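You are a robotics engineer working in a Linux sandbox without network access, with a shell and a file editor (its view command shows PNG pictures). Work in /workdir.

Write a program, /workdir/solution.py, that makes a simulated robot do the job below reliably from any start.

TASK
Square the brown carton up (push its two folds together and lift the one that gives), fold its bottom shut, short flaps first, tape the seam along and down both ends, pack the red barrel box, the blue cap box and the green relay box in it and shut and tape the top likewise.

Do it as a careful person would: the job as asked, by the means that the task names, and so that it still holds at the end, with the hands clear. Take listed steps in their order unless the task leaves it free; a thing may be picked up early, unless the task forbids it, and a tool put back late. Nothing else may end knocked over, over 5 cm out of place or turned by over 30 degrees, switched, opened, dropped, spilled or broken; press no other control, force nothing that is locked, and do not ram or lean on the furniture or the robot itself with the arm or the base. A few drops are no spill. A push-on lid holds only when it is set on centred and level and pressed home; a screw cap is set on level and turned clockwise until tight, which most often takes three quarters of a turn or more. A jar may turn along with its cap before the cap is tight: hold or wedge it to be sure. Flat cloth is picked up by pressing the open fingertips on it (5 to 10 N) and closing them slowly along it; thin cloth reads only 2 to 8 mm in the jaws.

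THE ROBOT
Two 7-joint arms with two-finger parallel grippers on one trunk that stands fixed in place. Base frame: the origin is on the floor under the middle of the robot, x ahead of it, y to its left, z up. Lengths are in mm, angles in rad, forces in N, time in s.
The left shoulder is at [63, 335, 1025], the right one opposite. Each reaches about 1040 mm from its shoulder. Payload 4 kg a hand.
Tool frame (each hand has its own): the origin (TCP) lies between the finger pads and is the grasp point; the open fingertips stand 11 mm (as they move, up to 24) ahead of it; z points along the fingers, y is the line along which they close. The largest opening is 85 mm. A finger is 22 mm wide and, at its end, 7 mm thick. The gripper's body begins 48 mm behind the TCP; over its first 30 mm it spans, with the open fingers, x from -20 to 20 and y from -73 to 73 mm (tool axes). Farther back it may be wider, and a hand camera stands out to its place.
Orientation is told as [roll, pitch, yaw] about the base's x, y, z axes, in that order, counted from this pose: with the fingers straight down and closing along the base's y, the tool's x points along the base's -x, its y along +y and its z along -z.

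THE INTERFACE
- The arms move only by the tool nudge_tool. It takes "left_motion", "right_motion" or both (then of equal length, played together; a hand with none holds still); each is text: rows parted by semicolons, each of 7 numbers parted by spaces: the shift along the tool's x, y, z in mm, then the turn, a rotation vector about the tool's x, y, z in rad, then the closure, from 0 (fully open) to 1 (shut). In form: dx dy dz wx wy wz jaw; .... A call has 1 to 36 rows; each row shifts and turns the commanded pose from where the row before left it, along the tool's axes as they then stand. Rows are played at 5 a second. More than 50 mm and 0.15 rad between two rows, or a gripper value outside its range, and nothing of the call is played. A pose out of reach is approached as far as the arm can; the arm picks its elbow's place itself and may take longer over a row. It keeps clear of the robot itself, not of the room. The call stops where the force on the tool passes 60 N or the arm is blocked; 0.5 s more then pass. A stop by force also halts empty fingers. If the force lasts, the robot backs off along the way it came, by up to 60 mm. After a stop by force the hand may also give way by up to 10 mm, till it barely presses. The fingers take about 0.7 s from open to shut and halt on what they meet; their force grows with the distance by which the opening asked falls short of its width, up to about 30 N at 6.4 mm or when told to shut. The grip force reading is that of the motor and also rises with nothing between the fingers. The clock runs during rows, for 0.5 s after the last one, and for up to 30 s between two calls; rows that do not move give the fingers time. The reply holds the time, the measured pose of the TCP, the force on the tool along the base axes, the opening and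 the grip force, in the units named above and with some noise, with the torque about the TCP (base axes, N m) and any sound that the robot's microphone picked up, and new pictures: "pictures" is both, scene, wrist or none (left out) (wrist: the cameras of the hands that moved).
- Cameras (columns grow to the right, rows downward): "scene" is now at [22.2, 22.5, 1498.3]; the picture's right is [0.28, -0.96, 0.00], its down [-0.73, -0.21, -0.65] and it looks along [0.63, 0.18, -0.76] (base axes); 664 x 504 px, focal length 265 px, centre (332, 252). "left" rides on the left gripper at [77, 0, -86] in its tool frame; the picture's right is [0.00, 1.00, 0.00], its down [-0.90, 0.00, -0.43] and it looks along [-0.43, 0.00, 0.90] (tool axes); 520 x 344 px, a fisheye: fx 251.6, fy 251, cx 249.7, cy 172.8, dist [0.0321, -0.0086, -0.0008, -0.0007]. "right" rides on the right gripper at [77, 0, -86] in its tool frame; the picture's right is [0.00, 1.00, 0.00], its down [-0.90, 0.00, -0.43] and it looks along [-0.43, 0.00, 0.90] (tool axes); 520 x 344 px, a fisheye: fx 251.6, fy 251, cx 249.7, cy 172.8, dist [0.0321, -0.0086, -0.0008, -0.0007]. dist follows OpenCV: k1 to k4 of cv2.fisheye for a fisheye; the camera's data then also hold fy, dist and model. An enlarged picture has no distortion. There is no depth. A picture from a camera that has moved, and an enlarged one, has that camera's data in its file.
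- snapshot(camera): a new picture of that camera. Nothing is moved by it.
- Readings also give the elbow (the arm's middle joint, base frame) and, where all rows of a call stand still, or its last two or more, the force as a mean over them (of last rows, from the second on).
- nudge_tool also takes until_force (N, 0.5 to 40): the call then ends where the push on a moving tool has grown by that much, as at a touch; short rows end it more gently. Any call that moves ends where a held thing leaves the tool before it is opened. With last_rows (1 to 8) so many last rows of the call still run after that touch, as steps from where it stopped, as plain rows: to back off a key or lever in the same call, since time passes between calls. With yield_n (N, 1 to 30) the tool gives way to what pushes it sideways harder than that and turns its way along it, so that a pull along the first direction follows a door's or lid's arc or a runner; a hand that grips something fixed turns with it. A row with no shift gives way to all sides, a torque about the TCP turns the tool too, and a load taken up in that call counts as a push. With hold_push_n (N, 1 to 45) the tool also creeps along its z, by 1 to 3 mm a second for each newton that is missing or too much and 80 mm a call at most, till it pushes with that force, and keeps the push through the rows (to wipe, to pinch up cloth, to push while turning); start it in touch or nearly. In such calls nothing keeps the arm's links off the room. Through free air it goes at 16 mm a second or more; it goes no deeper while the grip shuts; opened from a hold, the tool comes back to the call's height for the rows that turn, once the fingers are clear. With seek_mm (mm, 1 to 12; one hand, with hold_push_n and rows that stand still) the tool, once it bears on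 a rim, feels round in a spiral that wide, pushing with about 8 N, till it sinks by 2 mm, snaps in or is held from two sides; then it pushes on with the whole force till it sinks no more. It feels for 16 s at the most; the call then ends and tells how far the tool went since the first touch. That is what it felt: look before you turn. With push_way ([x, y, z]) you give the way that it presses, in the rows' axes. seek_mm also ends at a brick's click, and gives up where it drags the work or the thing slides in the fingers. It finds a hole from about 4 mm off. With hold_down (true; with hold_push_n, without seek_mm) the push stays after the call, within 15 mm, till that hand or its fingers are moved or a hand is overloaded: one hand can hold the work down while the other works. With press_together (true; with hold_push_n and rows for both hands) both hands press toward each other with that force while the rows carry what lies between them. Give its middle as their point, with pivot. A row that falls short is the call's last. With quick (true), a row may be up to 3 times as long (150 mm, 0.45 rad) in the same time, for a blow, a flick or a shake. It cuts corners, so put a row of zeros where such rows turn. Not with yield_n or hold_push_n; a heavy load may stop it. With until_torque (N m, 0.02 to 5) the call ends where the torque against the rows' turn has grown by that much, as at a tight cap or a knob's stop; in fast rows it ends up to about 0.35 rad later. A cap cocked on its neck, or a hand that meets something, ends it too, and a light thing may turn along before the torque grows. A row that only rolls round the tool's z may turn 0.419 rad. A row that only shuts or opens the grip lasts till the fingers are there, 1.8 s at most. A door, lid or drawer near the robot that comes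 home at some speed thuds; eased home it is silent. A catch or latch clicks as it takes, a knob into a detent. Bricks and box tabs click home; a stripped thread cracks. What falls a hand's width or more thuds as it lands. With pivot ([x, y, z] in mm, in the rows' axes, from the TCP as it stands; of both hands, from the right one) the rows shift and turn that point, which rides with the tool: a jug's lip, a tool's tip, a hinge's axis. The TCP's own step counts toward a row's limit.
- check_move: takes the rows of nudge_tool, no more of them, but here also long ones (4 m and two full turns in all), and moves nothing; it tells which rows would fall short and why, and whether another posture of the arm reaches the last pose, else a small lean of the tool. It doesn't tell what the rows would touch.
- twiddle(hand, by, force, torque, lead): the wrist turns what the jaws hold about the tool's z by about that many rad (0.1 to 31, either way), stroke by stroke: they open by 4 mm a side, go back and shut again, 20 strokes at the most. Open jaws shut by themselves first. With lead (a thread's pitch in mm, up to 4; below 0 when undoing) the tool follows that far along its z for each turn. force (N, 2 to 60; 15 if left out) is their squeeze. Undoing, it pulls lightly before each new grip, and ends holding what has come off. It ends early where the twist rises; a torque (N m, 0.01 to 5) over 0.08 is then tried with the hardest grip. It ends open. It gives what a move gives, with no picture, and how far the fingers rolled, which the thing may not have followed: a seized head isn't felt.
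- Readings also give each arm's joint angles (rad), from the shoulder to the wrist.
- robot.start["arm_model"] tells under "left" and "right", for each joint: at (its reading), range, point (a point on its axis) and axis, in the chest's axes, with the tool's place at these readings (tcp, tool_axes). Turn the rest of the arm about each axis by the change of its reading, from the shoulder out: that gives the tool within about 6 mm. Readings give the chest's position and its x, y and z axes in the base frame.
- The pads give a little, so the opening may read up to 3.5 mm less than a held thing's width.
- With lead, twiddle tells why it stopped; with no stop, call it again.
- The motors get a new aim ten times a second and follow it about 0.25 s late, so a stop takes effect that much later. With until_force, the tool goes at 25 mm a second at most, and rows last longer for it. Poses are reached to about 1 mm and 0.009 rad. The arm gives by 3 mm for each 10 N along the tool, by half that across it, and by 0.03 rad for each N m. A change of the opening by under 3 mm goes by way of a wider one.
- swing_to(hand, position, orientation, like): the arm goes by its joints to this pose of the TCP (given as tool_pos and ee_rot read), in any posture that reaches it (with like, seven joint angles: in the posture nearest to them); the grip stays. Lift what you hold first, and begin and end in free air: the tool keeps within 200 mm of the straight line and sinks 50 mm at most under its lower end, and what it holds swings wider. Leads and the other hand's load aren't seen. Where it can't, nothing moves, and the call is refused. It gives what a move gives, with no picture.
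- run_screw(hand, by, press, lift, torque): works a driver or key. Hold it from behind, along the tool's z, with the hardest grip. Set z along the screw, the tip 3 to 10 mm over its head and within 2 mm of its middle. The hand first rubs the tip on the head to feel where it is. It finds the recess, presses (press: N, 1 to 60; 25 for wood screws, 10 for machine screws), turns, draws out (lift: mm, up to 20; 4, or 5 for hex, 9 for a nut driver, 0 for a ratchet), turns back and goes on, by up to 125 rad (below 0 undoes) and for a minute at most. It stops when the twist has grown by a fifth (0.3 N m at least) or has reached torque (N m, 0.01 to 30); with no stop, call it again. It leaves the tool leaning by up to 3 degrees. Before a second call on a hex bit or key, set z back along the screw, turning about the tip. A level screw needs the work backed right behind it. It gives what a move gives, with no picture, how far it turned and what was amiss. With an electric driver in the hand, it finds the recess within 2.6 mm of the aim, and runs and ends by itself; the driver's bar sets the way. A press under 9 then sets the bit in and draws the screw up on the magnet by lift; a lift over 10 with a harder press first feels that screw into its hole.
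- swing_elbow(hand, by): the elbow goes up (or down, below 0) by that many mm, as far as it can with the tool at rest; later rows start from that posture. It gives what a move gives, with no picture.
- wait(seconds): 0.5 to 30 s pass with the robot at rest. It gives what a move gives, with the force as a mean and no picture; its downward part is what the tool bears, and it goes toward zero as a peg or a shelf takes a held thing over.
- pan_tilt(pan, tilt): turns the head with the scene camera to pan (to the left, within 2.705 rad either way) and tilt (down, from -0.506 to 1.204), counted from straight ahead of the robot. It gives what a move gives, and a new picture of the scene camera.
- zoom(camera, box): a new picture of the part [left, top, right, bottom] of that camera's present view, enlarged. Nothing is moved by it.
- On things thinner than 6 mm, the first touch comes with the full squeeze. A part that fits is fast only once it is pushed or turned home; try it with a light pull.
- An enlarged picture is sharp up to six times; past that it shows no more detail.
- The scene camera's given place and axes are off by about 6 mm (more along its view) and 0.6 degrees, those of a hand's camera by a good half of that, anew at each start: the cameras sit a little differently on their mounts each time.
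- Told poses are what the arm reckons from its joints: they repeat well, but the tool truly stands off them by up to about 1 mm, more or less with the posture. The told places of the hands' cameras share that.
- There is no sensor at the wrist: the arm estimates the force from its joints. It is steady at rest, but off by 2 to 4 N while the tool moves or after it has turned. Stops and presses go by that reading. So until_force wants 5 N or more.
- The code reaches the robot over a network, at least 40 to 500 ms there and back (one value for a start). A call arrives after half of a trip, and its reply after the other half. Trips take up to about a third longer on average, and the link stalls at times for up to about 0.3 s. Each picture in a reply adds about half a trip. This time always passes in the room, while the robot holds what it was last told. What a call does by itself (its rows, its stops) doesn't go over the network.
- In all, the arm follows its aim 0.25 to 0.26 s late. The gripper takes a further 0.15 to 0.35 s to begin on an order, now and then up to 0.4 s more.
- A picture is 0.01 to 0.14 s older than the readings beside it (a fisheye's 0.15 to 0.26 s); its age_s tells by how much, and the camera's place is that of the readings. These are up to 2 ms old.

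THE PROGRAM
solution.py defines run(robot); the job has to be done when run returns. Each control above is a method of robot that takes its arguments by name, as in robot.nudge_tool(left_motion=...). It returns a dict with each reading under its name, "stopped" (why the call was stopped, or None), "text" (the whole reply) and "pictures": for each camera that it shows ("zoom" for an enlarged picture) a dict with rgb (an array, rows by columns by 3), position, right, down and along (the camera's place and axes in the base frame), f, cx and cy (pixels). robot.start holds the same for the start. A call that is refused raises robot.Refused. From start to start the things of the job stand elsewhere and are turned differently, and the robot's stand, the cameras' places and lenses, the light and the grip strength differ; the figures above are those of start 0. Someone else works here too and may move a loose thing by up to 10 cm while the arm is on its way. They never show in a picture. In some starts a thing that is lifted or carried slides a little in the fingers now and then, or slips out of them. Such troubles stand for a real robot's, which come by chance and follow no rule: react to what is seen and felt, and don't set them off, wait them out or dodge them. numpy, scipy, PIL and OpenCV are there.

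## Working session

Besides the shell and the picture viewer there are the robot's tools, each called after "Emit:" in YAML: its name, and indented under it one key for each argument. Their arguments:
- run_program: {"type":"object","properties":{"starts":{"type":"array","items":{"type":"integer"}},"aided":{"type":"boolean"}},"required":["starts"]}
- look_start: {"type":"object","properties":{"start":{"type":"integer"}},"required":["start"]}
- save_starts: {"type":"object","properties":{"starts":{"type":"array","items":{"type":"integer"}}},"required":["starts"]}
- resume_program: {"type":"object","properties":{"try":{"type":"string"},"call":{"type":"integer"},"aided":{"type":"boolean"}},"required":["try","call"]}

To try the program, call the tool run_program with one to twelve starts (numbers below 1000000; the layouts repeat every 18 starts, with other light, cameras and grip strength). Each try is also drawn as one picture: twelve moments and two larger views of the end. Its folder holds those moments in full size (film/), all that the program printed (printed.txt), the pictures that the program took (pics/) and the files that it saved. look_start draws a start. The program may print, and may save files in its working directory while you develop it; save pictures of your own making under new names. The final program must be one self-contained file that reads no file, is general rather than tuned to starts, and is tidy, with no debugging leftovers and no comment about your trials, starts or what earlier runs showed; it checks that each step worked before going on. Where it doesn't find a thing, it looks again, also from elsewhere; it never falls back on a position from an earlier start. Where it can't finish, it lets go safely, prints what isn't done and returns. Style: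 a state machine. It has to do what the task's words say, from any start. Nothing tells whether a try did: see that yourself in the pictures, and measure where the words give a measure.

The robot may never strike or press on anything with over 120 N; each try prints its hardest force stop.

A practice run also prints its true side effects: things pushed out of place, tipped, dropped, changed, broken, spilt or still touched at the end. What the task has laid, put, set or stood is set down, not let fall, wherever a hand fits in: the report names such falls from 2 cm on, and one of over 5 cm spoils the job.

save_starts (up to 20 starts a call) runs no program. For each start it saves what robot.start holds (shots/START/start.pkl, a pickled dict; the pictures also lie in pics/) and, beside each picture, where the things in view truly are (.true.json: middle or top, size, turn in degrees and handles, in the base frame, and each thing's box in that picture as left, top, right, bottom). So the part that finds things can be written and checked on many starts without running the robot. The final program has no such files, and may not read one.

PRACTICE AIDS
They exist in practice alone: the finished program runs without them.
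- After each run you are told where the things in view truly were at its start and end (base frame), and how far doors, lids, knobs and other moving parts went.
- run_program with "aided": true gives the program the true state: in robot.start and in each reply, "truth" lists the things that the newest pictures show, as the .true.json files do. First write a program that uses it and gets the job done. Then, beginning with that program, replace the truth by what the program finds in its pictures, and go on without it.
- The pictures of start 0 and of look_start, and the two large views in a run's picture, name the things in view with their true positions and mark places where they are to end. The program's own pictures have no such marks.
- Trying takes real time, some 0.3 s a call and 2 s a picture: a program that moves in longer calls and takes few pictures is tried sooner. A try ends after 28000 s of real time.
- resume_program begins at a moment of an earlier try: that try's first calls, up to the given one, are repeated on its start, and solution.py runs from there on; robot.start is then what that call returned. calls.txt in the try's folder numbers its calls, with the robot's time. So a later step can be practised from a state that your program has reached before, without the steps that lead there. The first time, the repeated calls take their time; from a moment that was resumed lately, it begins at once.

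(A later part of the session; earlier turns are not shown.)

View /workdir/pics/m.png

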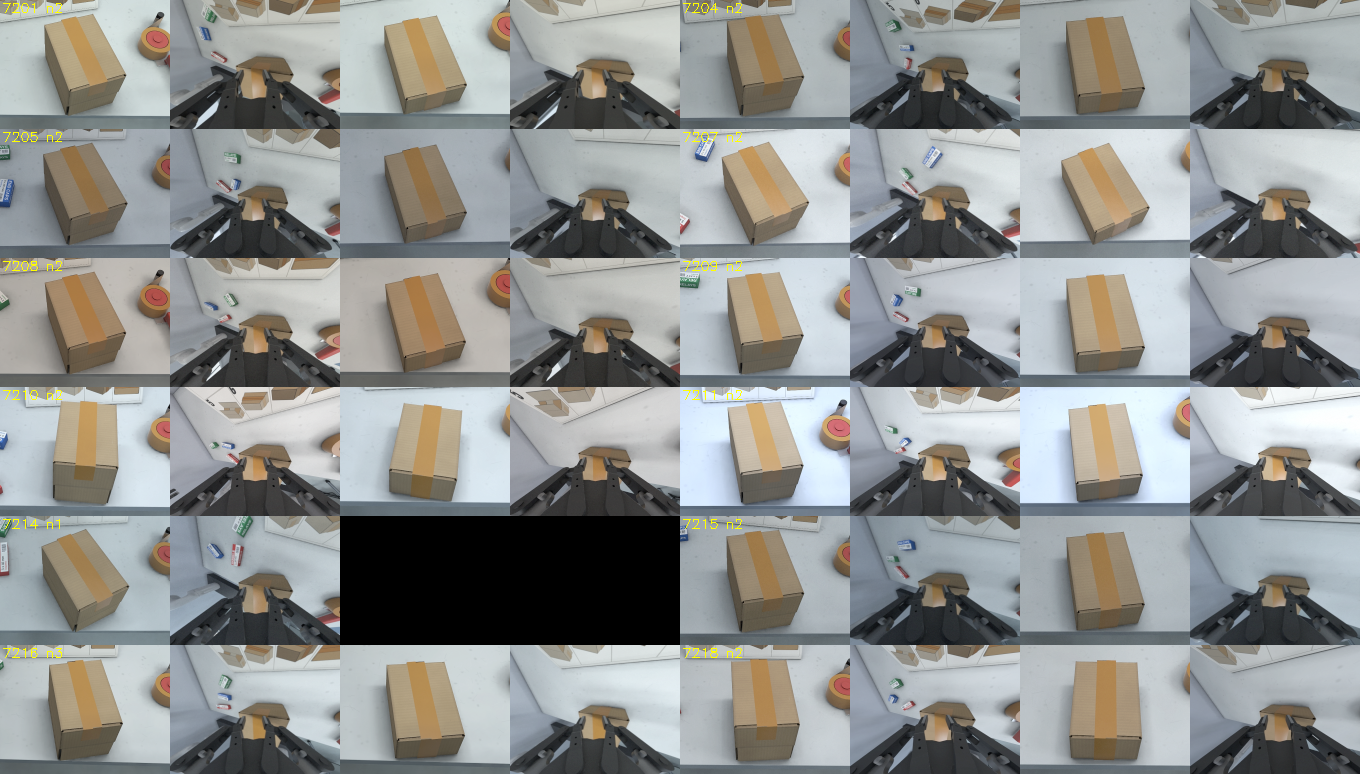

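View /workdir/runs/099_start7214/film.png

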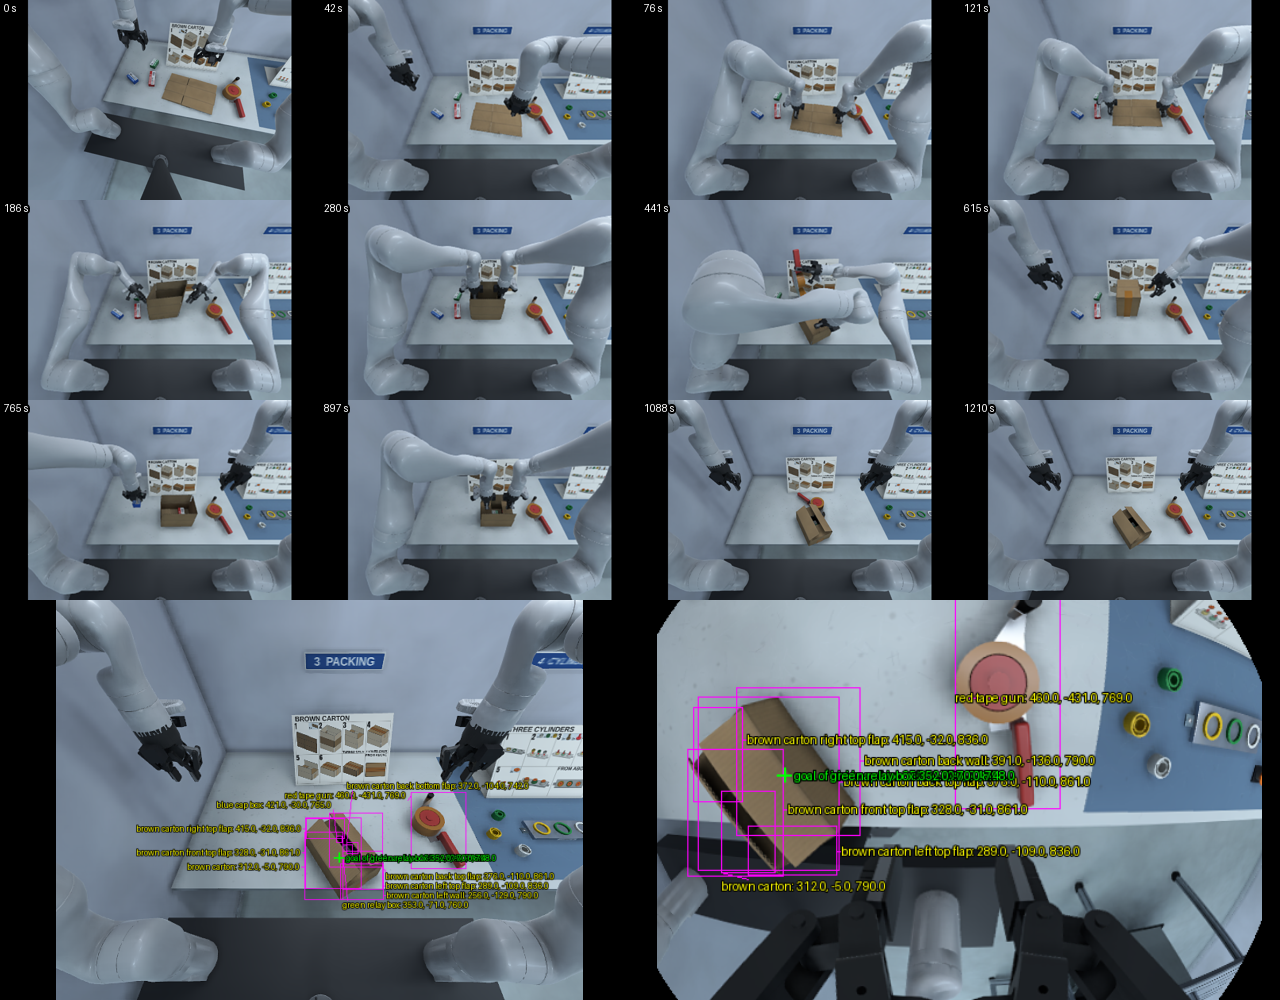

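```bash
cd /workdir && cat src/b_rig.py
```

```text
class Arm:
    """The kinematics of one arm, to foresee the postures of a move."""

    UPPER, FORE, HAND = 421.0, 314.3, 309.5

    def __init__(self, hand, start):
        model, chest = start['arm_model'][hand], vec(*start['chest position'])
        self.side = SIDE[hand]
        self.at = np.array(model['at'])
        self.limits = np.array(model['range']).T
        self.points = np.array(model['point']) + chest
        self.axes = np.array([unit(a) for a in model['axis']])
        self.tcp = np.array(model['tcp']) + chest
        self.R = Rotation.from_matrix(np.array(model['tool_axes']).T).as_matrix()
        self.shoulder = chest + vec(60, 335 * self.side, 0)

    def forward(self, q):
        """The tool's place and orientation, and the joints' points and axes."""
        steps = Rotation.from_rotvec(self.axes * (q - self.at)[:, None]).as_matrix()
        R, shift, points, directions = np.eye(3), np.zeros(3), [], []
        for point, axis, step in zip(self.points, self.axes, steps):
            points.append(R @ point + shift)
            directions.append(R @ axis)
            shift = shift + R @ (point - step @ point)
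            R = R @ step
        return R @ self.tcp + shift, R @ self.R, np.array(points), np.array(directions)

    def follow(self, q, pose):
        """The joints after the least move to a pose; None if it is out of reach."""
        for _ in range(30):
            p, R, points, directions = self.forward(q)
            error = np.r_[(pose.p - p) / 300, Rotation.from_matrix(pose.R @ R.T).as_rotvec()]
            size = np.linalg.norm(error)
            if size < 1e-3:
                break
            J = np.vstack([np.cross(directions, p - points).T / 300, directions.T])
            step = np.linalg.solve(J @ J.T + 1e-3 * np.eye(6), error * min(1, .3 / size))
            q = np.clip(q + J.T @ step, *self.limits)
        return q if size < .02 else None

    def swivel(self, q):
        """How far the elbow leans outward from its highest place."""
        points = self.forward(q)[2]
        along = unit(points[5] - points[1])
        up, elbow = unit(UP - along * along[2]), points[3] - points[1]
        return np.degrees(np.arctan2(self.side * np.cross(up, along) @ elbow, up @ elbow))

    def stretch(self, pose):
        """The distance from the shoulder to the wrist."""
        return np.linalg.norm(pose.p - self.HAND * pose.R[:, 2] - self.shoulder)

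    def posture(self, pose, swivel=0):
        """The joints for a pose with the elbow leaning so far outward."""
        wrist = pose.p - self.HAND * pose.R[:, 2] - self.shoulder
        along, span = unit(wrist), np.clip(np.linalg.norm(wrist), 244, 733)
        foot = (self.UPPER ** 2 - self.FORE ** 2 + span ** 2) / (2 * span)
        out = turn(along, -self.side * swivel) @ unit(UP - along * along[2])
        elbow = foot * along + np.sqrt(self.UPPER ** 2 - foot ** 2) * out
        R, q = np.eye(3), []
        for link in (elbow, wrist - elbow):
            x, y, z = R.T @ unit(link)
            sign = 1 if q or x > 0 else -1
            q += [np.arctan2(sign * y, sign * x), sign * np.arccos(z)]
            R = R @ Rotation.from_euler('ZY', q[-2:]).as_matrix()
        q += list(Rotation.from_matrix(R.T @ pose.R @ turn(UP, 180)).as_euler('ZYZ'))
        return np.array(q) * (-self.side, 1, self.side, 1, self.side, 1, self.side)


class Rig:
    """Moves the hands along paths given in the base frame."""

    ROWS = 36

    def __init__(self, robot):
        self.robot = robot
        self.reply = dict(robot.start)
        self.arms = {h: Arm(h, robot.start) for h in HANDS}
        self.aim = {h: self.measured(h, np.clip(1 - self.width(h) / 85, 0, 1)) for h in HANDS}
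        self.held = {h: None for h in HANDS}  # the width of what a hand carries
        self.heard = []

    def call(self, control, **arguments):
        try:
            reply = getattr(self.robot, control)(**arguments)
        except self.robot.Refused as refusal:
            raise Trouble(f'{control} was refused: {refusal}') from refusal
        self.reply.update(reply)
        for line in reply['text'].splitlines():
            if line.startswith('heard:'):
                self.heard += line[6:].replace(',', ' ').split()
        return reply

    def measured(self, hand, jaw=None):
        R = Rotation.from_euler('xyz', self.reply[hand + '_ee_rot']).as_matrix() @ NEUTRAL
        return Pose(vec(*self.reply[hand + '_tool_pos']), R, self.aim[hand].jaw if jaw is None else jaw)

    def joints(self, hand):
        return vec(*self.reply[hand + '_joint angles'])

    def width(self, hand):
        return self.reply[hand + '_width']

    def force(self, hand):
        return vec(*self.reply[hand + '_wrist_force'])

    def lag(self, hand):
        """How far the hand stands from where it was sent."""
        return self.measured(hand).p - self.aim[hand].p

    def wait(self, seconds):
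        self.call('wait', seconds=seconds)

    def within_reach(self, hand, pose):
        """The pose, drawn toward the shoulder as far as is needed."""
        arm = self.arms[hand]
        while arm.stretch(pose) > 722:
            pose = pose.moved(2 * unit((arm.shoulder - pose.p) * (1, 1, 0)))
        return pose

    def leaning(self, hand, pose):
        """The pose, with the wrist leaning toward the shoulder as far as is needed."""
        arm = self.arms[hand]
        axis = unit(np.cross(pose.p - arm.shoulder, UP))
        poses = (pose._replace(R=turn(axis, lean) @ pose.R) for lean in range(0, 41, 2))
        return min(poses, key=lambda leant: max(arm.stretch(leant), 715))

    def swing(self, hand, pose, swivel=0):
        """Go by the joints through free air, and end with the elbow high."""
        arm, pose = self.arms[hand], self.within_reach(hand, pose)
        orientation = Rotation.from_matrix(pose.R @ NEUTRAL).as_euler('xyz')
        reply = self.call('swing_to', hand=hand, position=pose.p.tolist(),
                          orientation=orientation.tolist(),
                          like=arm.posture(pose, swivel).tolist())
        if reply['stopped']:
            self.aim = {h: self.measured(h) for h in HANDS}
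            raise Trouble(reply['stopped'])
        self.aim[hand] = pose.gripping(self.aim[hand].jaw)
        if pose.jaw != self.aim[hand].jaw:
            self.go(hand, pose)

    def go(self, hand, *poses, **options):
        return self.move({hand: poses}, **options)

    def let_go(self, hand, jaw):
        """Open a hand where it is; the robot then stops pushing on the load."""
        self.held[hand], self.aim[hand] = None, self.measured(hand)
        self.go(hand, self.aim[hand].gripping(jaw))

    def both(self, path_of, **options):
        """Move the hands together, each along path_of(hand)."""
        return self.move({h: path_of(h) for h in HANDS}, **options)

    def move(self, paths, step=30, touch=None, guard=None):
        """Pass through the poses at step mm a row.

        A push of touch newtons ends the move and gives True; one of guard newtons is a trouble.
        """
        rows = self.subdivide(paths, step)
        options = {'until_force': touch or guard} if touch or guard else {}
        while any(rows.values()):
            count = min(self.foresee(h, r) for h, r in rows.items())
            motions = {h + '_motion': self.text(self.aim[h], r[:count]) for h, r in rows.items()}
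            stopped = self.call('nudge_tool', **motions, **options)['stopped']
            if stopped:
                count = self.row_of(stopped)
                self.aim = {h: self.measured(h, rows[h][count - 1].jaw if h in rows else None)
                            for h in HANDS}
                self.check_loads()
                if 'left the tool' not in stopped:
                    if touch is None:
                        raise Trouble(stopped)
                    return True
                # Fingertips that only pressed on something have come off it.
                rows = self.subdivide({h: r[count - 1:] for h, r in rows.items()}, step + 1)
                continue
            self.aim.update({h: r[count - 1] for h, r in rows.items()})
            self.check_loads()
            rows = {h: r[count:] for h, r in rows.items()}
            for hand in paths:
                if np.linalg.norm(self.lag(hand)) > 12 + np.linalg.norm(self.force(hand)):
                    self.aim[hand] = self.measured(hand)
                    raise OutOfReach(f'the {hand} hand fell short of its pose')
                if rows[hand] and self.arms[hand].swivel(self.joints(hand)) > 11:
                    self.call('swing_elbow', hand=hand, by=150)
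        return False

    def check_loads(self):
        for hand, width in self.held.items():
            if width is not None and self.width(hand) < width / 2:
                self.held[hand] = None
                raise Trouble(f'the load slipped out of the {hand} hand')

    def subdivide(self, paths, step):
        """Cut paths of equal length into rows short enough to be played."""
        rows, last = {h: [] for h in paths}, dict(self.aim)
        for poses in zip(*paths.values()):
            goal = dict(zip(paths, poses))
            count = 1 + int(max(
                max(np.linalg.norm(b.p - last[h].p) / step,
                    Rotation.from_matrix(last[h].R.T @ b.R).magnitude() / .14)
                for h, b in goal.items()))
            for h, b in goal.items():
                a = last[h]
                rows[h] += [Pose(a.p + (b.p - a.p) * t, blend(a.R, b.R, t), b.jaw)
                            for t in np.arange(1, count + 1) / count]
            last = goal
        return rows

    def foresee(self, hand, poses):
        """How many rows a hand can play before its elbow has to be raised."""
        arm, q = self.arms[hand], self.joints(hand)
        if arm.stretch(poses[0]) > 738:
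            raise OutOfReach(f'a pose is out of reach of the {hand} arm')
        most = 60 if hand == 'right' and self.held[hand] else max(18, arm.swivel(q) + 6)
        for k, pose in enumerate(poses[:self.ROWS]):
            q = arm.follow(q, pose)
            if q is None or arm.swivel(q) > most:
                return max(k, 1)
        return min(len(poses), self.ROWS)

    @staticmethod
    def text(last, poses):
        rows = []
        for pose in poses:
            shift = last.R.T @ (pose.p - last.p)
            twist = Rotation.from_matrix(last.R.T @ pose.R).as_rotvec()
            rows.append(' '.join(f'{v:.5f}' for v in (*shift, *twist, pose.jaw)))
            last = pose
        return ';'.join(rows)

    @staticmethod
    def row_of(stopped):
        found = re.search(r'row (\d+)', stopped)
        return int(found.group(1)) if found else 1
```

```bash
cd /workdir && grep -n "def \|^class " src/e_job.py; wc -l src/*
```

```text
3:def squeeze_pose(hand, centre, frame, half, roll, slant=48):
10:def on_flap(carton, kind, hand, angle, gap=0):
25:def gun_pose(roller, frame):
30:def gun_raising(gun, end):
45:class Job:
51:    def __init__(self, robot):
64:    def run(self, state):
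80:    def done(self, step):
86:    def upper_side(self):
89:    def recover(self):
102:    def give_up(self):
117:    def back_off(self):
126:    def park(self):
138:    def look(self, *free):
144:    def hover(self, pose_of):
151:    def steer(self, pose, *goals):
167:    def carry(self, last, angle=0):
177:    def tumble(self, last, roll, angle):
182:        def pose(hand, t, lift, gap):
198:    def pick(self, hand, thing, grasp, widths):
211:    def put(self, hand, *path, jaw):
218:    def set_down(self):
228:    def survey(self):
251:    def lay_out(self):
258:        def pose(hand, t, shear=90):
269:    def square(self):
277:        def at_fold(hand, angle, push=0):
286:        def at_wall(hand, height, gap, *slope):
289:        def at_left_wall(angle, gap=1):
316:    def check_stance(self):
326:    def true_up(self):
333:        def pose(hand, carton, height, jaw):
344:    def fold_short(self):
360:    def release_flaps(self, kind, angle):
369:    def taping_pose(self):
374:    def stands_to_tape(self):
378:    def turn_by_flaps(self, goal):
379:        def pose(hand, carton, height, jaw):
386:    def turn_to_tape(self):
390:    def fold_long(self):
394:        def pose(hand, angle, gap=0):
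422:    def gun_is_home(self):
431:    def fetch_gun(self):
444:        def pose(held, lift=2):
453:    def push_gun(self, beside, shift):
459:    def free_gun(self):
467:    def tip_gun(self):
474:    def flip_gun(self):
481:        def pose(foot, yaw, pitch):
497:    def take_gun(self):
511:    def check_gun(self):
515:    def tape(self):
520:        def at(x, z, lean, y=0):
523:        def roll(*points, step=5):
560:    def lay_gun_down(self):
577:    def inspect_tape(self):
600:    def turn_over(self):
609:    def turn_to_pack(self):
613:    def in_carton(self, y, z, jaw):
619:    def take_box(self):
636:    def room_at(self, box):
644:    def drag_box(self):
661:    def look_inside(self):
678:    def pack_box(self):
697:    def count_packed(self):
702:    def make_room(self):
714:    def put_box_back(self):
  128 src/a_base.py
  236 src/b_rig.py
  147 src/c_model.py
  352 src/d_eyes.py
  719 src/e_job.py
    5 src/f_run.py
 1587 total
```

```bash
cd /workdir && sed -n 1,420p src/e_job.py
```

```text
def squeeze_pose(hand, centre, frame, half, roll, slant=48):
    """Both fingertips on the wall that lies half from the centre, on the hand's side."""
    inward, back = -SIDE[hand] * LEFT, turn(LEFT, roll) @ UP
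    R = frame @ axes(inward * cosd(slant) - back * sind(slant), -back)
    return tips_at(centre - frame @ inward * half, R, .18, edge=-1)


def on_flap(carton, kind, hand, angle, gap=0):
    """Shut fingertips on the outside of the upper flap on the hand's side."""
    if kind == 'short':
        hinge, lean, radius = vec(HALF_LENGTH, 0, SHORT_HINGE), .06, 48
    else:
        hinge = vec(0, HALF_WIDTH, LONG_HINGE)
        lean, radius = np.interp(angle, (0, 60), (.2, .58)), np.interp(angle, (45, 90), (57, 45))
    inward = -unit(hinge * (1, 1, 0))
    R = axes(inward * lean - UP, -inward)
    along, normal = UP * cosd(angle) + inward * sind(angle), UP * sind(angle) - inward * cosd(angle)
    tip = hinge + radius * along + (SKIN + 11 * abs(normal @ R[:, 0]) + gap) * normal
    mirror = turn(UP, 0 if hand == 'left' else 180)
    return tips_at(carton.point(*mirror @ tip), carton.frame() @ mirror @ R, SHUT)


def gun_pose(roller, frame):
    """The hand that holds the gun so turned, with its roller at this place."""
    return Pose(roller + frame @ (GUN_GRIP - GUN_ROLLER), frame @ GUN_HAND, SHUT)


def gun_raising(gun, end):
    """The hand's way from the lying gun to the fraction end of upright.

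    Held level, the gun would turn in the fingers, so its roller rests on the table at first.
    """
    first, last = gun.point(GUN_ROLLER), vec(min(gun.place[0], 540), -265, 0)
    path = []
    for t in np.arange(0, end + .01, .05):
        frame = blend(gun.frame(), turn(UP, -15) @ GUN_UPRIGHT, t)
        roller, level = first + (last - first) * t, min(frame[2, 2], 1)
        roller[2] = TABLE - 1 + 27 * level + ROLLER_RADIUS * np.sqrt(1 - level ** 2)
        path.append(gun_pose(roller + UP * (150 * max(0, t - LIFT_OFF) + 3 * (t == 0)), frame))
    return path


class Job:
    """The state machine: each state does one step, checks it and returns the next state."""

    MOST_VISITS = 10  # to a state, between two finished steps
    MOST_SETBACKS = 5  # in a row

    def __init__(self, robot):
        self.rig = Rig(robot)
        self.eyes = Eyes(self.rig)
        self.to_do = ['square the carton', 'fold the bottom shut', 'tape the bottom',
                      *(f'pack the {colour} box' for colour in BOXES), 'fold the top shut', 'tape the top']
        self.visits = collections.Counter()
        self.interrupted = None  # the state that met the last trouble
        self.carton = self.before_tumble = self.gun = self.gun_home = None
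        self.turning_spot = self.taping_spot = self.packing_spot = None
        self.loose, self.packed = [], []
        self.harder = 0  # how much deeper the roller is to press on the far end
        self.hub = None  # how the gun looked in the hand when it was taken

    def run(self, state):
        setbacks = 0
        while state and setbacks < self.MOST_SETBACKS and self.visits[state] < self.MOST_VISITS:
            working = state != self.recover
            self.visits[state] += working
            try:
                state = state()
                setbacks *= not working
            except Trouble as trouble:
                print(f'{state.__name__}: {trouble}')
                if working:
                    self.interrupted = state
                state, setbacks = self.recover, setbacks + 1
        if state:
            self.give_up()

    def done(self, step):
        if step in self.to_do:
            self.to_do.remove(step)
            self.visits.clear()
            self.eyes.lenience = 0

    def upper_side(self):
        return 'top' if self.packed else 'bottom'

    def recover(self):
        """Free the hands after a trouble, and choose the state to go on from."""
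        self.back_off()
        if self.rig.held['right']:
            return self.lay_gun_down
        if self.rig.held['left']:
            return self.pack_box
        return {self.square: self.check_stance, self.turn_over: self.check_stance,
                self.tape: self.fetch_gun, self.lay_gun_down: self.fetch_gun, self.free_gun: self.fetch_gun,
                self.tip_gun: self.fetch_gun, self.flip_gun: self.fetch_gun,
                self.drag_box: self.take_box, self.pack_box: self.take_box,
                self.look_inside: self.take_box}.get(self.interrupted, self.interrupted)

    def give_up(self):
        """Put down what the hands hold, take them clear, and tell what is not done."""
        steps = [self.back_off, self.rig.held['right'] and self.lay_gun_down,
                 self.rig.held['left'] and self.put_box_back, self.set_down, self.park]
        for step in filter(None, steps):
            try:
                step()
            except Trouble as trouble:
                print(f'{step.__name__}: {trouble}')
        if self.gun and distance(self.gun, self.gun_home) > 30:
            self.to_do.append('put the tape gun back')
        print('Not done:', ', '.join(self.to_do))

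    # Moves that several states share.

    def back_off(self):
        """Open the empty hands a little, and draw them away from what they may bear on."""
        rig = self.rig
        low = {h: rig.measured(h, min(rig.aim[h].jaw, .5)) for h in HANDS
               if not rig.held[h] and rig.aim[h].p[2] < TABLE + 260}
        paths = {h: [pose, rig.within_reach(h, pose.moved(-30 * pose.R[:, 2]))] for h, pose in low.items()}
        with contextlib.suppress(OutOfReach):
            rig.move(paths, step=6)

    def park(self):
        """Take the hands up and out of the camera's view."""
        rig = self.rig
        for hand in HANDS:
            aim = rig.aim[hand]
            home = Pose(vec(430, 350 * SIDE[hand], TABLE + 350), axes(-UP, AHEAD), SHUT if rig.held[hand] else .5)
            if aim.p[2] < TABLE + 220:
                with contextlib.suppress(OutOfReach):
                    rig.go(hand, rig.within_reach(hand, aim.moved(UP * (TABLE + 240 - aim.p[2]))))
            if np.linalg.norm(aim.p - home.p) > 10:
                rig.swing(hand, home)

    def look(self, *free):
        """Find the carton anew, with the hands out of the way."""
        self.park()
        self.carton = self.eyes.find(self.carton, free=free)
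        return self.carton

    def hover(self, pose_of):
        """Bring both hands over the carton, and see that it is still there."""
        for hand in HANDS:
            self.rig.swing(hand, pose_of(hand).moved(60 * UP))
        self.rig.both(lambda h: [self.rig.within_reach(h, pose_of(h))])
        self.eyes.confirm(self.carton)

    def steer(self, pose, *goals):
        """Pinch a flap with each hand, and lead the carton over the table through the goals."""
        rig, first = self.rig, self.carton
        self.hover(lambda h: pose(h, first, 45, .25))
        rig.both(lambda h: [pose(h, first, 0, .25)], guard=15)
        rig.both(lambda h: [pose(h, first, 0, SHUT)])
        if not all(1.5 < rig.width(hand) < 9 for hand in HANDS):
            raise Trouble('a hand has missed its flap')
        for last in goals:
            rig.both(lambda h: [pose(h, first.toward(last, t), 2, SHUT) for t in np.linspace(0, 1, 13)], step=15)
            first = self.carton = last
            if last is not goals[-1]:
                rig.wait(CREASE_TIME)
        rig.both(lambda h: [pose(h, first, 0, SHUT), pose(h, first, 0, .5)])
        rig.both(lambda h: [rig.within_reach(h, pose(h, first, height, .5)) for height in (45, 90)])

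    def carry(self, last, angle=0):
        """Come to the carton from both sides, and set it down elsewhere, tumbled by an angle."""
        first = self.carton
        roll = (510 - first.place[0]) / (9 if angle else 5.5) - angle / 2
        frame, (_, half, height) = turn(UP, first.heading()), first.extent()
        self.hover(lambda h: squeeze_pose(h, first.place + 170 * UP, frame, half + 50, roll + angle / 2, 60))
        self.rig.both(lambda h: [squeeze_pose(h, first.place + height * UP, frame, half + gap, roll)
                                 for gap in (35, 15)])
        self.tumble(last, roll, angle)

    def tumble(self, last, roll, angle):
        """Squeeze the carton between the hands, roll them on by an angle, and set it down."""
        rig, first = self.rig, self.carton
        half = first.extent()[1]

        def pose(hand, t, lift, gap):
            frame = turn(UP, first.heading() * (1 - t) + wrap(last.yaw, 90) * t)
            height = first.extent() @ np.abs(turn(LEFT, angle * t) @ UP)
            centre = first.place + (last.place - first.place) * t + UP * (height + lift)
            return squeeze_pose(hand, centre, frame, half + gap, roll + angle * t)

        rig.both(lambda h: [pose(h, 0, 0, -6)], step=5)
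        if rig.lag('left')[1] - rig.lag('right')[1] < 5:
            raise Trouble('the carton is not between the hands')
        self.before_tumble, self.carton = first, last
        rig.both(lambda h: [pose(h, t, 12 if angle else 3, -6) for t in np.linspace(0, 1, 16)], step=15)
        rig.both(lambda h: [pose(h, 1, -2, -6)], step=3)
        rig.both(lambda h: [pose(h, 1, 0, 25)], step=5)
        over, frame = last.place + 230 * UP, turn(UP, wrap(last.yaw, 90))
        rig.both(lambda h: [squeeze_pose(h, over, frame, half + 50, roll + angle / 2, 60)])

    def pick(self, hand, thing, grasp, widths):
        """Close a hand on a thing that lies on the table, and check that it is between the fingers."""
        rig = self.rig
        rig.swing(hand, grasp.moved(200 * UP), swivel=30 * (hand == 'right'))
        rig.go(hand, rig.within_reach(hand, grasp.moved(55 * UP)), guard=15)
        self.eyes.confirm(thing)
        rig.go(hand, grasp, guard=15)
        rig.go(hand, grasp.gripping(SHUT))
        if not widths[0] < rig.width(hand) < widths[1]:
            rig.go(hand, grasp)
            raise Trouble(f'the {thing.name} is not well between the fingers')
        rig.held[hand] = rig.width(hand)

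    def put(self, hand, *path, jaw):
        """Slide what a hand holds along a path close over the table, and let it go."""
        try:
            self.rig.go(hand, *(pose.gripping(SHUT) for pose in path), step=12)
        finally:
            self.rig.let_go(hand, jaw)

    def set_down(self):
        """Lower what the hands hold until it touches, and let it go."""
        for hand in filter(self.rig.held.get, HANDS):
            aim = self.rig.aim[hand]
            with contextlib.suppress(OutOfReach):
                self.rig.go(hand, aim.moved(UP * (TABLE + 25 - aim.p[2])), touch=8)
            self.rig.let_go(hand, .2)

    # Squaring the carton.

    def survey(self):
        """Find the things, calibrate the camera and choose where to work."""
        rig, eyes = self.rig, self.eyes
        self.park()
        flat = self.carton = eyes.search(Carton('lying', TABLE * UP, 90, shear=88))
        sightings = []
        for across, height in ((-50, 60), (55, 60), (-45, 260)):
            for hand in HANDS:
                behind = flat.place + flat.frame() @ vec(120 * SIDE[hand] - 75, across, 0)
                ray = eyes.picture['position'] - behind
                rig.swing(hand, tips_at(behind + ray * height / ray[2], axes(-UP, -ray), SHUT))
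            sightings += filter(None, map(eyes.sight_tips, HANDS))
        eyes.calibrate(sightings)
        self.before_tumble = self.look()
        self.gun = self.gun_home = eyes.search(Gun(TABLE * UP, 0))
        eyes.note_drawings()
        self.loose = [eyes.search(Box(colour, TABLE * UP, 0)) for colour in BOXES]
        front, right = eyes.table_edge() + 125, self.gun.place[1]
        self.turning_spot = vec(max(front, 508), right + 378, TABLE)
        self.taping_spot = vec(front, max(right + 285, -85), TABLE)
        self.packing_spot = vec(max(front, 450), max(right + 285, -115), TABLE)
        return self.lay_out

    def lay_out(self):
        """Press the lying carton flat, and slide it to where both hands have room at its folds."""
        rig, flat = self.rig, self.look('shear')
        goal = Carton('lying', self.turning_spot, 90, shear=88)
        if distance(flat, goal) < 10 and abs(flat.yaw - goal.yaw) < 3:
            return self.square

        def pose(hand, t, shear=90):
            carton, (hinge, radius) = flat.toward(goal, t), (FOLD, 35) if hand == 'left' else (-75, SHORT_WALL)
            tip = vec(hinge - radius * sind(shear), 0, radius * cosd(shear) + 4 - SIDE[hand])
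            return tips_at(carton.place + carton.frame() @ tip, carton.frame() @ axes(-UP, SIDE[hand] * AHEAD), .35)

        self.hover(lambda h: pose(h, 0, flat.shear).moved(46 * UP))
        rig.both(lambda h: [pose(h, 0, shear) for shear in np.linspace(flat.shear, 90, 3)], step=6)
        rig.both(lambda h: [pose(h, t) for t in np.linspace(0, 1, 6)], step=12)
        self.carton = goal
        return self.lay_out

    def square(self):
        """Push the folds together, lift the one that gives, and stand the tube bottom up."""
        rig, flat = self.rig, self.look('shear')
        place, frame = flat.place, turn(UP, flat.heading())
        opened, roll = 90 - flat.shear if flat.shear < 80 else 2, (510 - place[0]) / 9 - 45
        if np.linalg.norm(place - self.turning_spot) > 25:
            return self.lay_out

        def at_fold(hand, angle, push=0):
            if hand == 'right':
                tip = vec(-12, push - FOLD - SHORT_WALL * cosd(angle) - 2 * SKIN * sind(angle),
                          SHORT_WALL * sind(angle) - 4.2 - np.clip(angle - 40, min(opened - 2, 12), 22))
                return tips_at(place + frame @ tip, frame @ turn(AHEAD, -4) @ axes(-UP, -LEFT), .35, edge=-1)
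            lean = np.interp(angle, (60, 75, 88), (5, 15, 28))
            tip = vec(0, FOLD + 2 * SKIN * sind(angle) - push, 1 + 22 * sind(lean))
            return tips_at(place + frame @ tip, frame @ turn(AHEAD, -lean) @ axes(-UP, LEFT), .35, edge=-1)

        def at_wall(hand, height, gap, *slope):
            return squeeze_pose(hand, place + (HALF_WIDTH + height) * UP, frame, HALF_LENGTH + SKIN + gap, *slope)

        def at_left_wall(angle, gap=1):
            return at_wall('left', -48, 0, roll).moved(frame @ turn(AHEAD, 90 - angle) @ vec(0, gap, 48))

        self.hover(lambda h: at_fold(h, opened, -10).moved(50 * UP))
        rig.both(lambda h: [at_fold(h, opened, -10)], guard=15)
        if opened == 2:
            rig.both(lambda h: [at_fold(h, 2, 28).moved(-1.5 * UP)], step=5)
        arc = ((5, 28), (9, 28), (14, 20), (20, 10), (30, 5), (45, 2), (60, 0), (75, 0), (88, 0))
        rig.both(lambda h: [at_fold(h, *point) for point in arc if point[0] > opened], step=8)
        shapes = [flat._replace(shear=shear) for shear in (0, 45, 65, 88)]
        if min(shapes, key=self.eyes.view_of(shapes).misfit).shear:
            rig.both(lambda h: [at_fold(h, angle, -5) for angle, _ in arc[::-1]], step=8)
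            raise Trouble('the carton has not opened')
        self.carton = flat._replace(shear=40)
        rig.wait(CREASE_TIME)
        # Half open, the tube stands by itself while the left hand moves up its wall.
        rig.both(lambda h: [at_fold(h, angle) for angle in (75, 60, 46)], step=8)
        rig.go('left', at_fold('left', 46, -8).moved(15 * UP), at_fold('left', 46, -8).moved(170 * UP))
        rig.swing('left', at_left_wall(46, 30).moved(130 * UP))
        rig.go('left', at_left_wall(46, 30), at_left_wall(46), step=12)
        angles = (53, 60, 68, 75, 82, 88)
        rig.move({'left': [at_left_wall(a) for a in angles], 'right': [at_fold('right', a) for a in angles]}, step=8)
        down_the_wall = (35, 1, roll + 57, 70), (10, 1, roll + 45), (0, 0, roll)
        rig.go('right', *(at_wall('right', *spot) for spot in down_the_wall), step=10)
        self.tumble(Carton('inverted', self.turning_spot, 90, shear=25), roll, 90)
        return self.check_stance

    def check_stance(self):
        """See on which side the carton has come to rest, and go on from there."""
        self.park()
        guesses = [self.carton, self.before_tumble]
        if any(guess.stance == 'on end' for guess in guesses):
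            guesses = [self.eyes.by_tape(*guesses)]
        self.carton = self.before_tumble = self.eyes.find(*guesses, free=('shear',))
        return {'lying': self.square, 'on end': self.turn_over, 'upright': self.turn_to_pack,
                'inverted': self.turn_over if self.carton.long > 45 else self.true_up}[self.carton.stance]

    def true_up(self):
        """Pinch both short flaps and shear the tube past square, so that it stays square."""
        seen, goal = self.look('shear'), Carton('inverted', self.turning_spot, 90)
        if abs(seen.shear) < 3 + self.visits[self.true_up] and abs(seen.yaw - goal.yaw) < 10:
            self.done('square the carton')
            return self.fold_short

        def pose(hand, carton, height, jaw):
            across, lean = -carton.frame() @ carton.across(), 25 if hand == 'left' else 0
            point = carton.point(SIDE[hand] * HALF_LENGTH, 0, SHORT_HINGE + 62 + height)
            return Pose(point, axes(across * sind(lean) - UP * cosd(lean), across), jaw)

        past = goal._replace(yaw=70, shear=-46) if seen.shear > 0 else goal._replace(shear=-2 * seen.shear)
        self.steer(pose, past, goal)
        return self.true_up

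    # Folding the flaps.

    def fold_short(self):
        """Fold the short flaps well past shut, so that they spring back to about level."""
        rig, carton = self.rig, self.look('shear')
        end = 130 if self.packed else 153
        self.hover(lambda h: on_flap(carton, 'short', h, 0, 20).moved(50 * UP))
        rig.both(lambda h: [on_flap(carton, 'short', h, 0, 20)], guard=15)
        rig.both(lambda h: [on_flap(carton, 'short', h, a) for a in np.linspace(0, end, 14)], touch=25)
        self.release_flaps('short', end)
        # Lying flaps catch more light than the inside of the carton between them.
        spots = np.array([[self.carton.point(x + dx, y, SHORT_HINGE + 4) for dx in (-12, 0, 12) for y in (-35, -25)]
                          for x in (-75, 0, 75)])
        left, inside, right = np.median(self.eyes.view_of([self.carton]).colours_at(spots)[..., 0], axis=1)
        if not self.carton.short or min(left, right) < 1.4 * inside:
            raise Trouble('the short flaps are not folded')
        return self.turn_to_tape

    def release_flaps(self, kind, angle):
        """Let two folded flaps take a set, and let them go."""
        rig, carton = self.rig, self.carton
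        rig.wait(CREASE_TIME)
        rig.both(lambda h: [on_flap(carton, kind, h, a) for a in np.linspace(.8 * angle, angle / 2, 5)])
        rig.both(lambda h: [rig.aim[h].moved(80 * UP)])
        self.park()
        self.carton = self.eyes.find(carton._replace(**{kind: SET * angle}), carton, free=('long',))

    def taping_pose(self):
        """The carton with its seam turned so that the right arm reaches both ends."""
        yaw = ((512 if self.packed else 532) - self.taping_spot[0]) / 6.1
        return self.carton._replace(place=self.taping_spot, yaw=yaw, shear=0)

    def stands_to_tape(self):
        goal = self.taping_pose()
        return distance(self.carton, goal) < 12 and abs(self.carton.yaw - goal.yaw) < 4

    def turn_by_flaps(self, goal):
        def pose(hand, carton, height, jaw):
            point = carton.point(60 * SIDE[hand] - 15, HALF_WIDTH * SIDE[hand], LONG_HINGE + 62 + height)
            return Pose(point, carton.frame() @ axes(-UP, AHEAD), jaw)

        self.look('shear')
        self.steer(pose, goal)

    def turn_to_tape(self):
        self.turn_by_flaps(self.taping_pose())
        return self.fold_long

    def fold_long(self):
        """Fold the long flaps down on the short ones."""
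        rig, carton = self.rig, self.look('shear', 'long')

        def pose(hand, angle, gap=0):
            return on_flap(carton, 'long', hand, angle, gap)

        if distance(carton, self.taping_pose()) > 30 and carton.long < 10:
            return self.turn_to_tape
        self.hover(lambda h: pose(h, 0, 20).moved(50 * UP))
        rig.go('right', pose('right', 0, 20))
        if self.packed:
            # Over the boxes the short flaps take too little set, and would jam the long ones.
            # The left hand holds them down, and the carton still, until one long flap lies on them.
            tip = carton.place + carton.frame() @ vec(0, 31, FLOOR + self.packed[-1].size()[2] - 8)
            hold = tips_at(tip, carton.frame() @ axes(-UP, LEFT), .75)
            rig.go('left', pose('left', 0, 20).moved(65 * UP), hold.moved(180 * UP), hold.moved(70 * UP))
            rig.go('left', hold, touch=20)
            rig.go('right', *(pose('right', a) for a in np.linspace(0, 60, 9)), step=4, guard=40)
            rig.go('left', hold.moved(180 * UP), pose('left', 0, 20).moved(65 * UP), step=15)
            rig.go('right', *(pose('right', a, (60 - a) / 4) for a in np.linspace(60, 90, 5)), step=12)
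        rig.go('left', pose('left', 0, 20))
        hands = HANDS[:1] if self.packed else HANDS
        rig.move({h: [pose(h, a, -a / 18) for a in np.linspace(0, 90, 12)] for h in hands}, step=5, guard=28)
        self.release_flaps('long', 90)
        if self.carton.long < 35:
            raise Trouble('the long flaps are not folded')
        self.done(f'fold the {self.upper_side()} shut')
        return self.take_gun

    # Taping.
```

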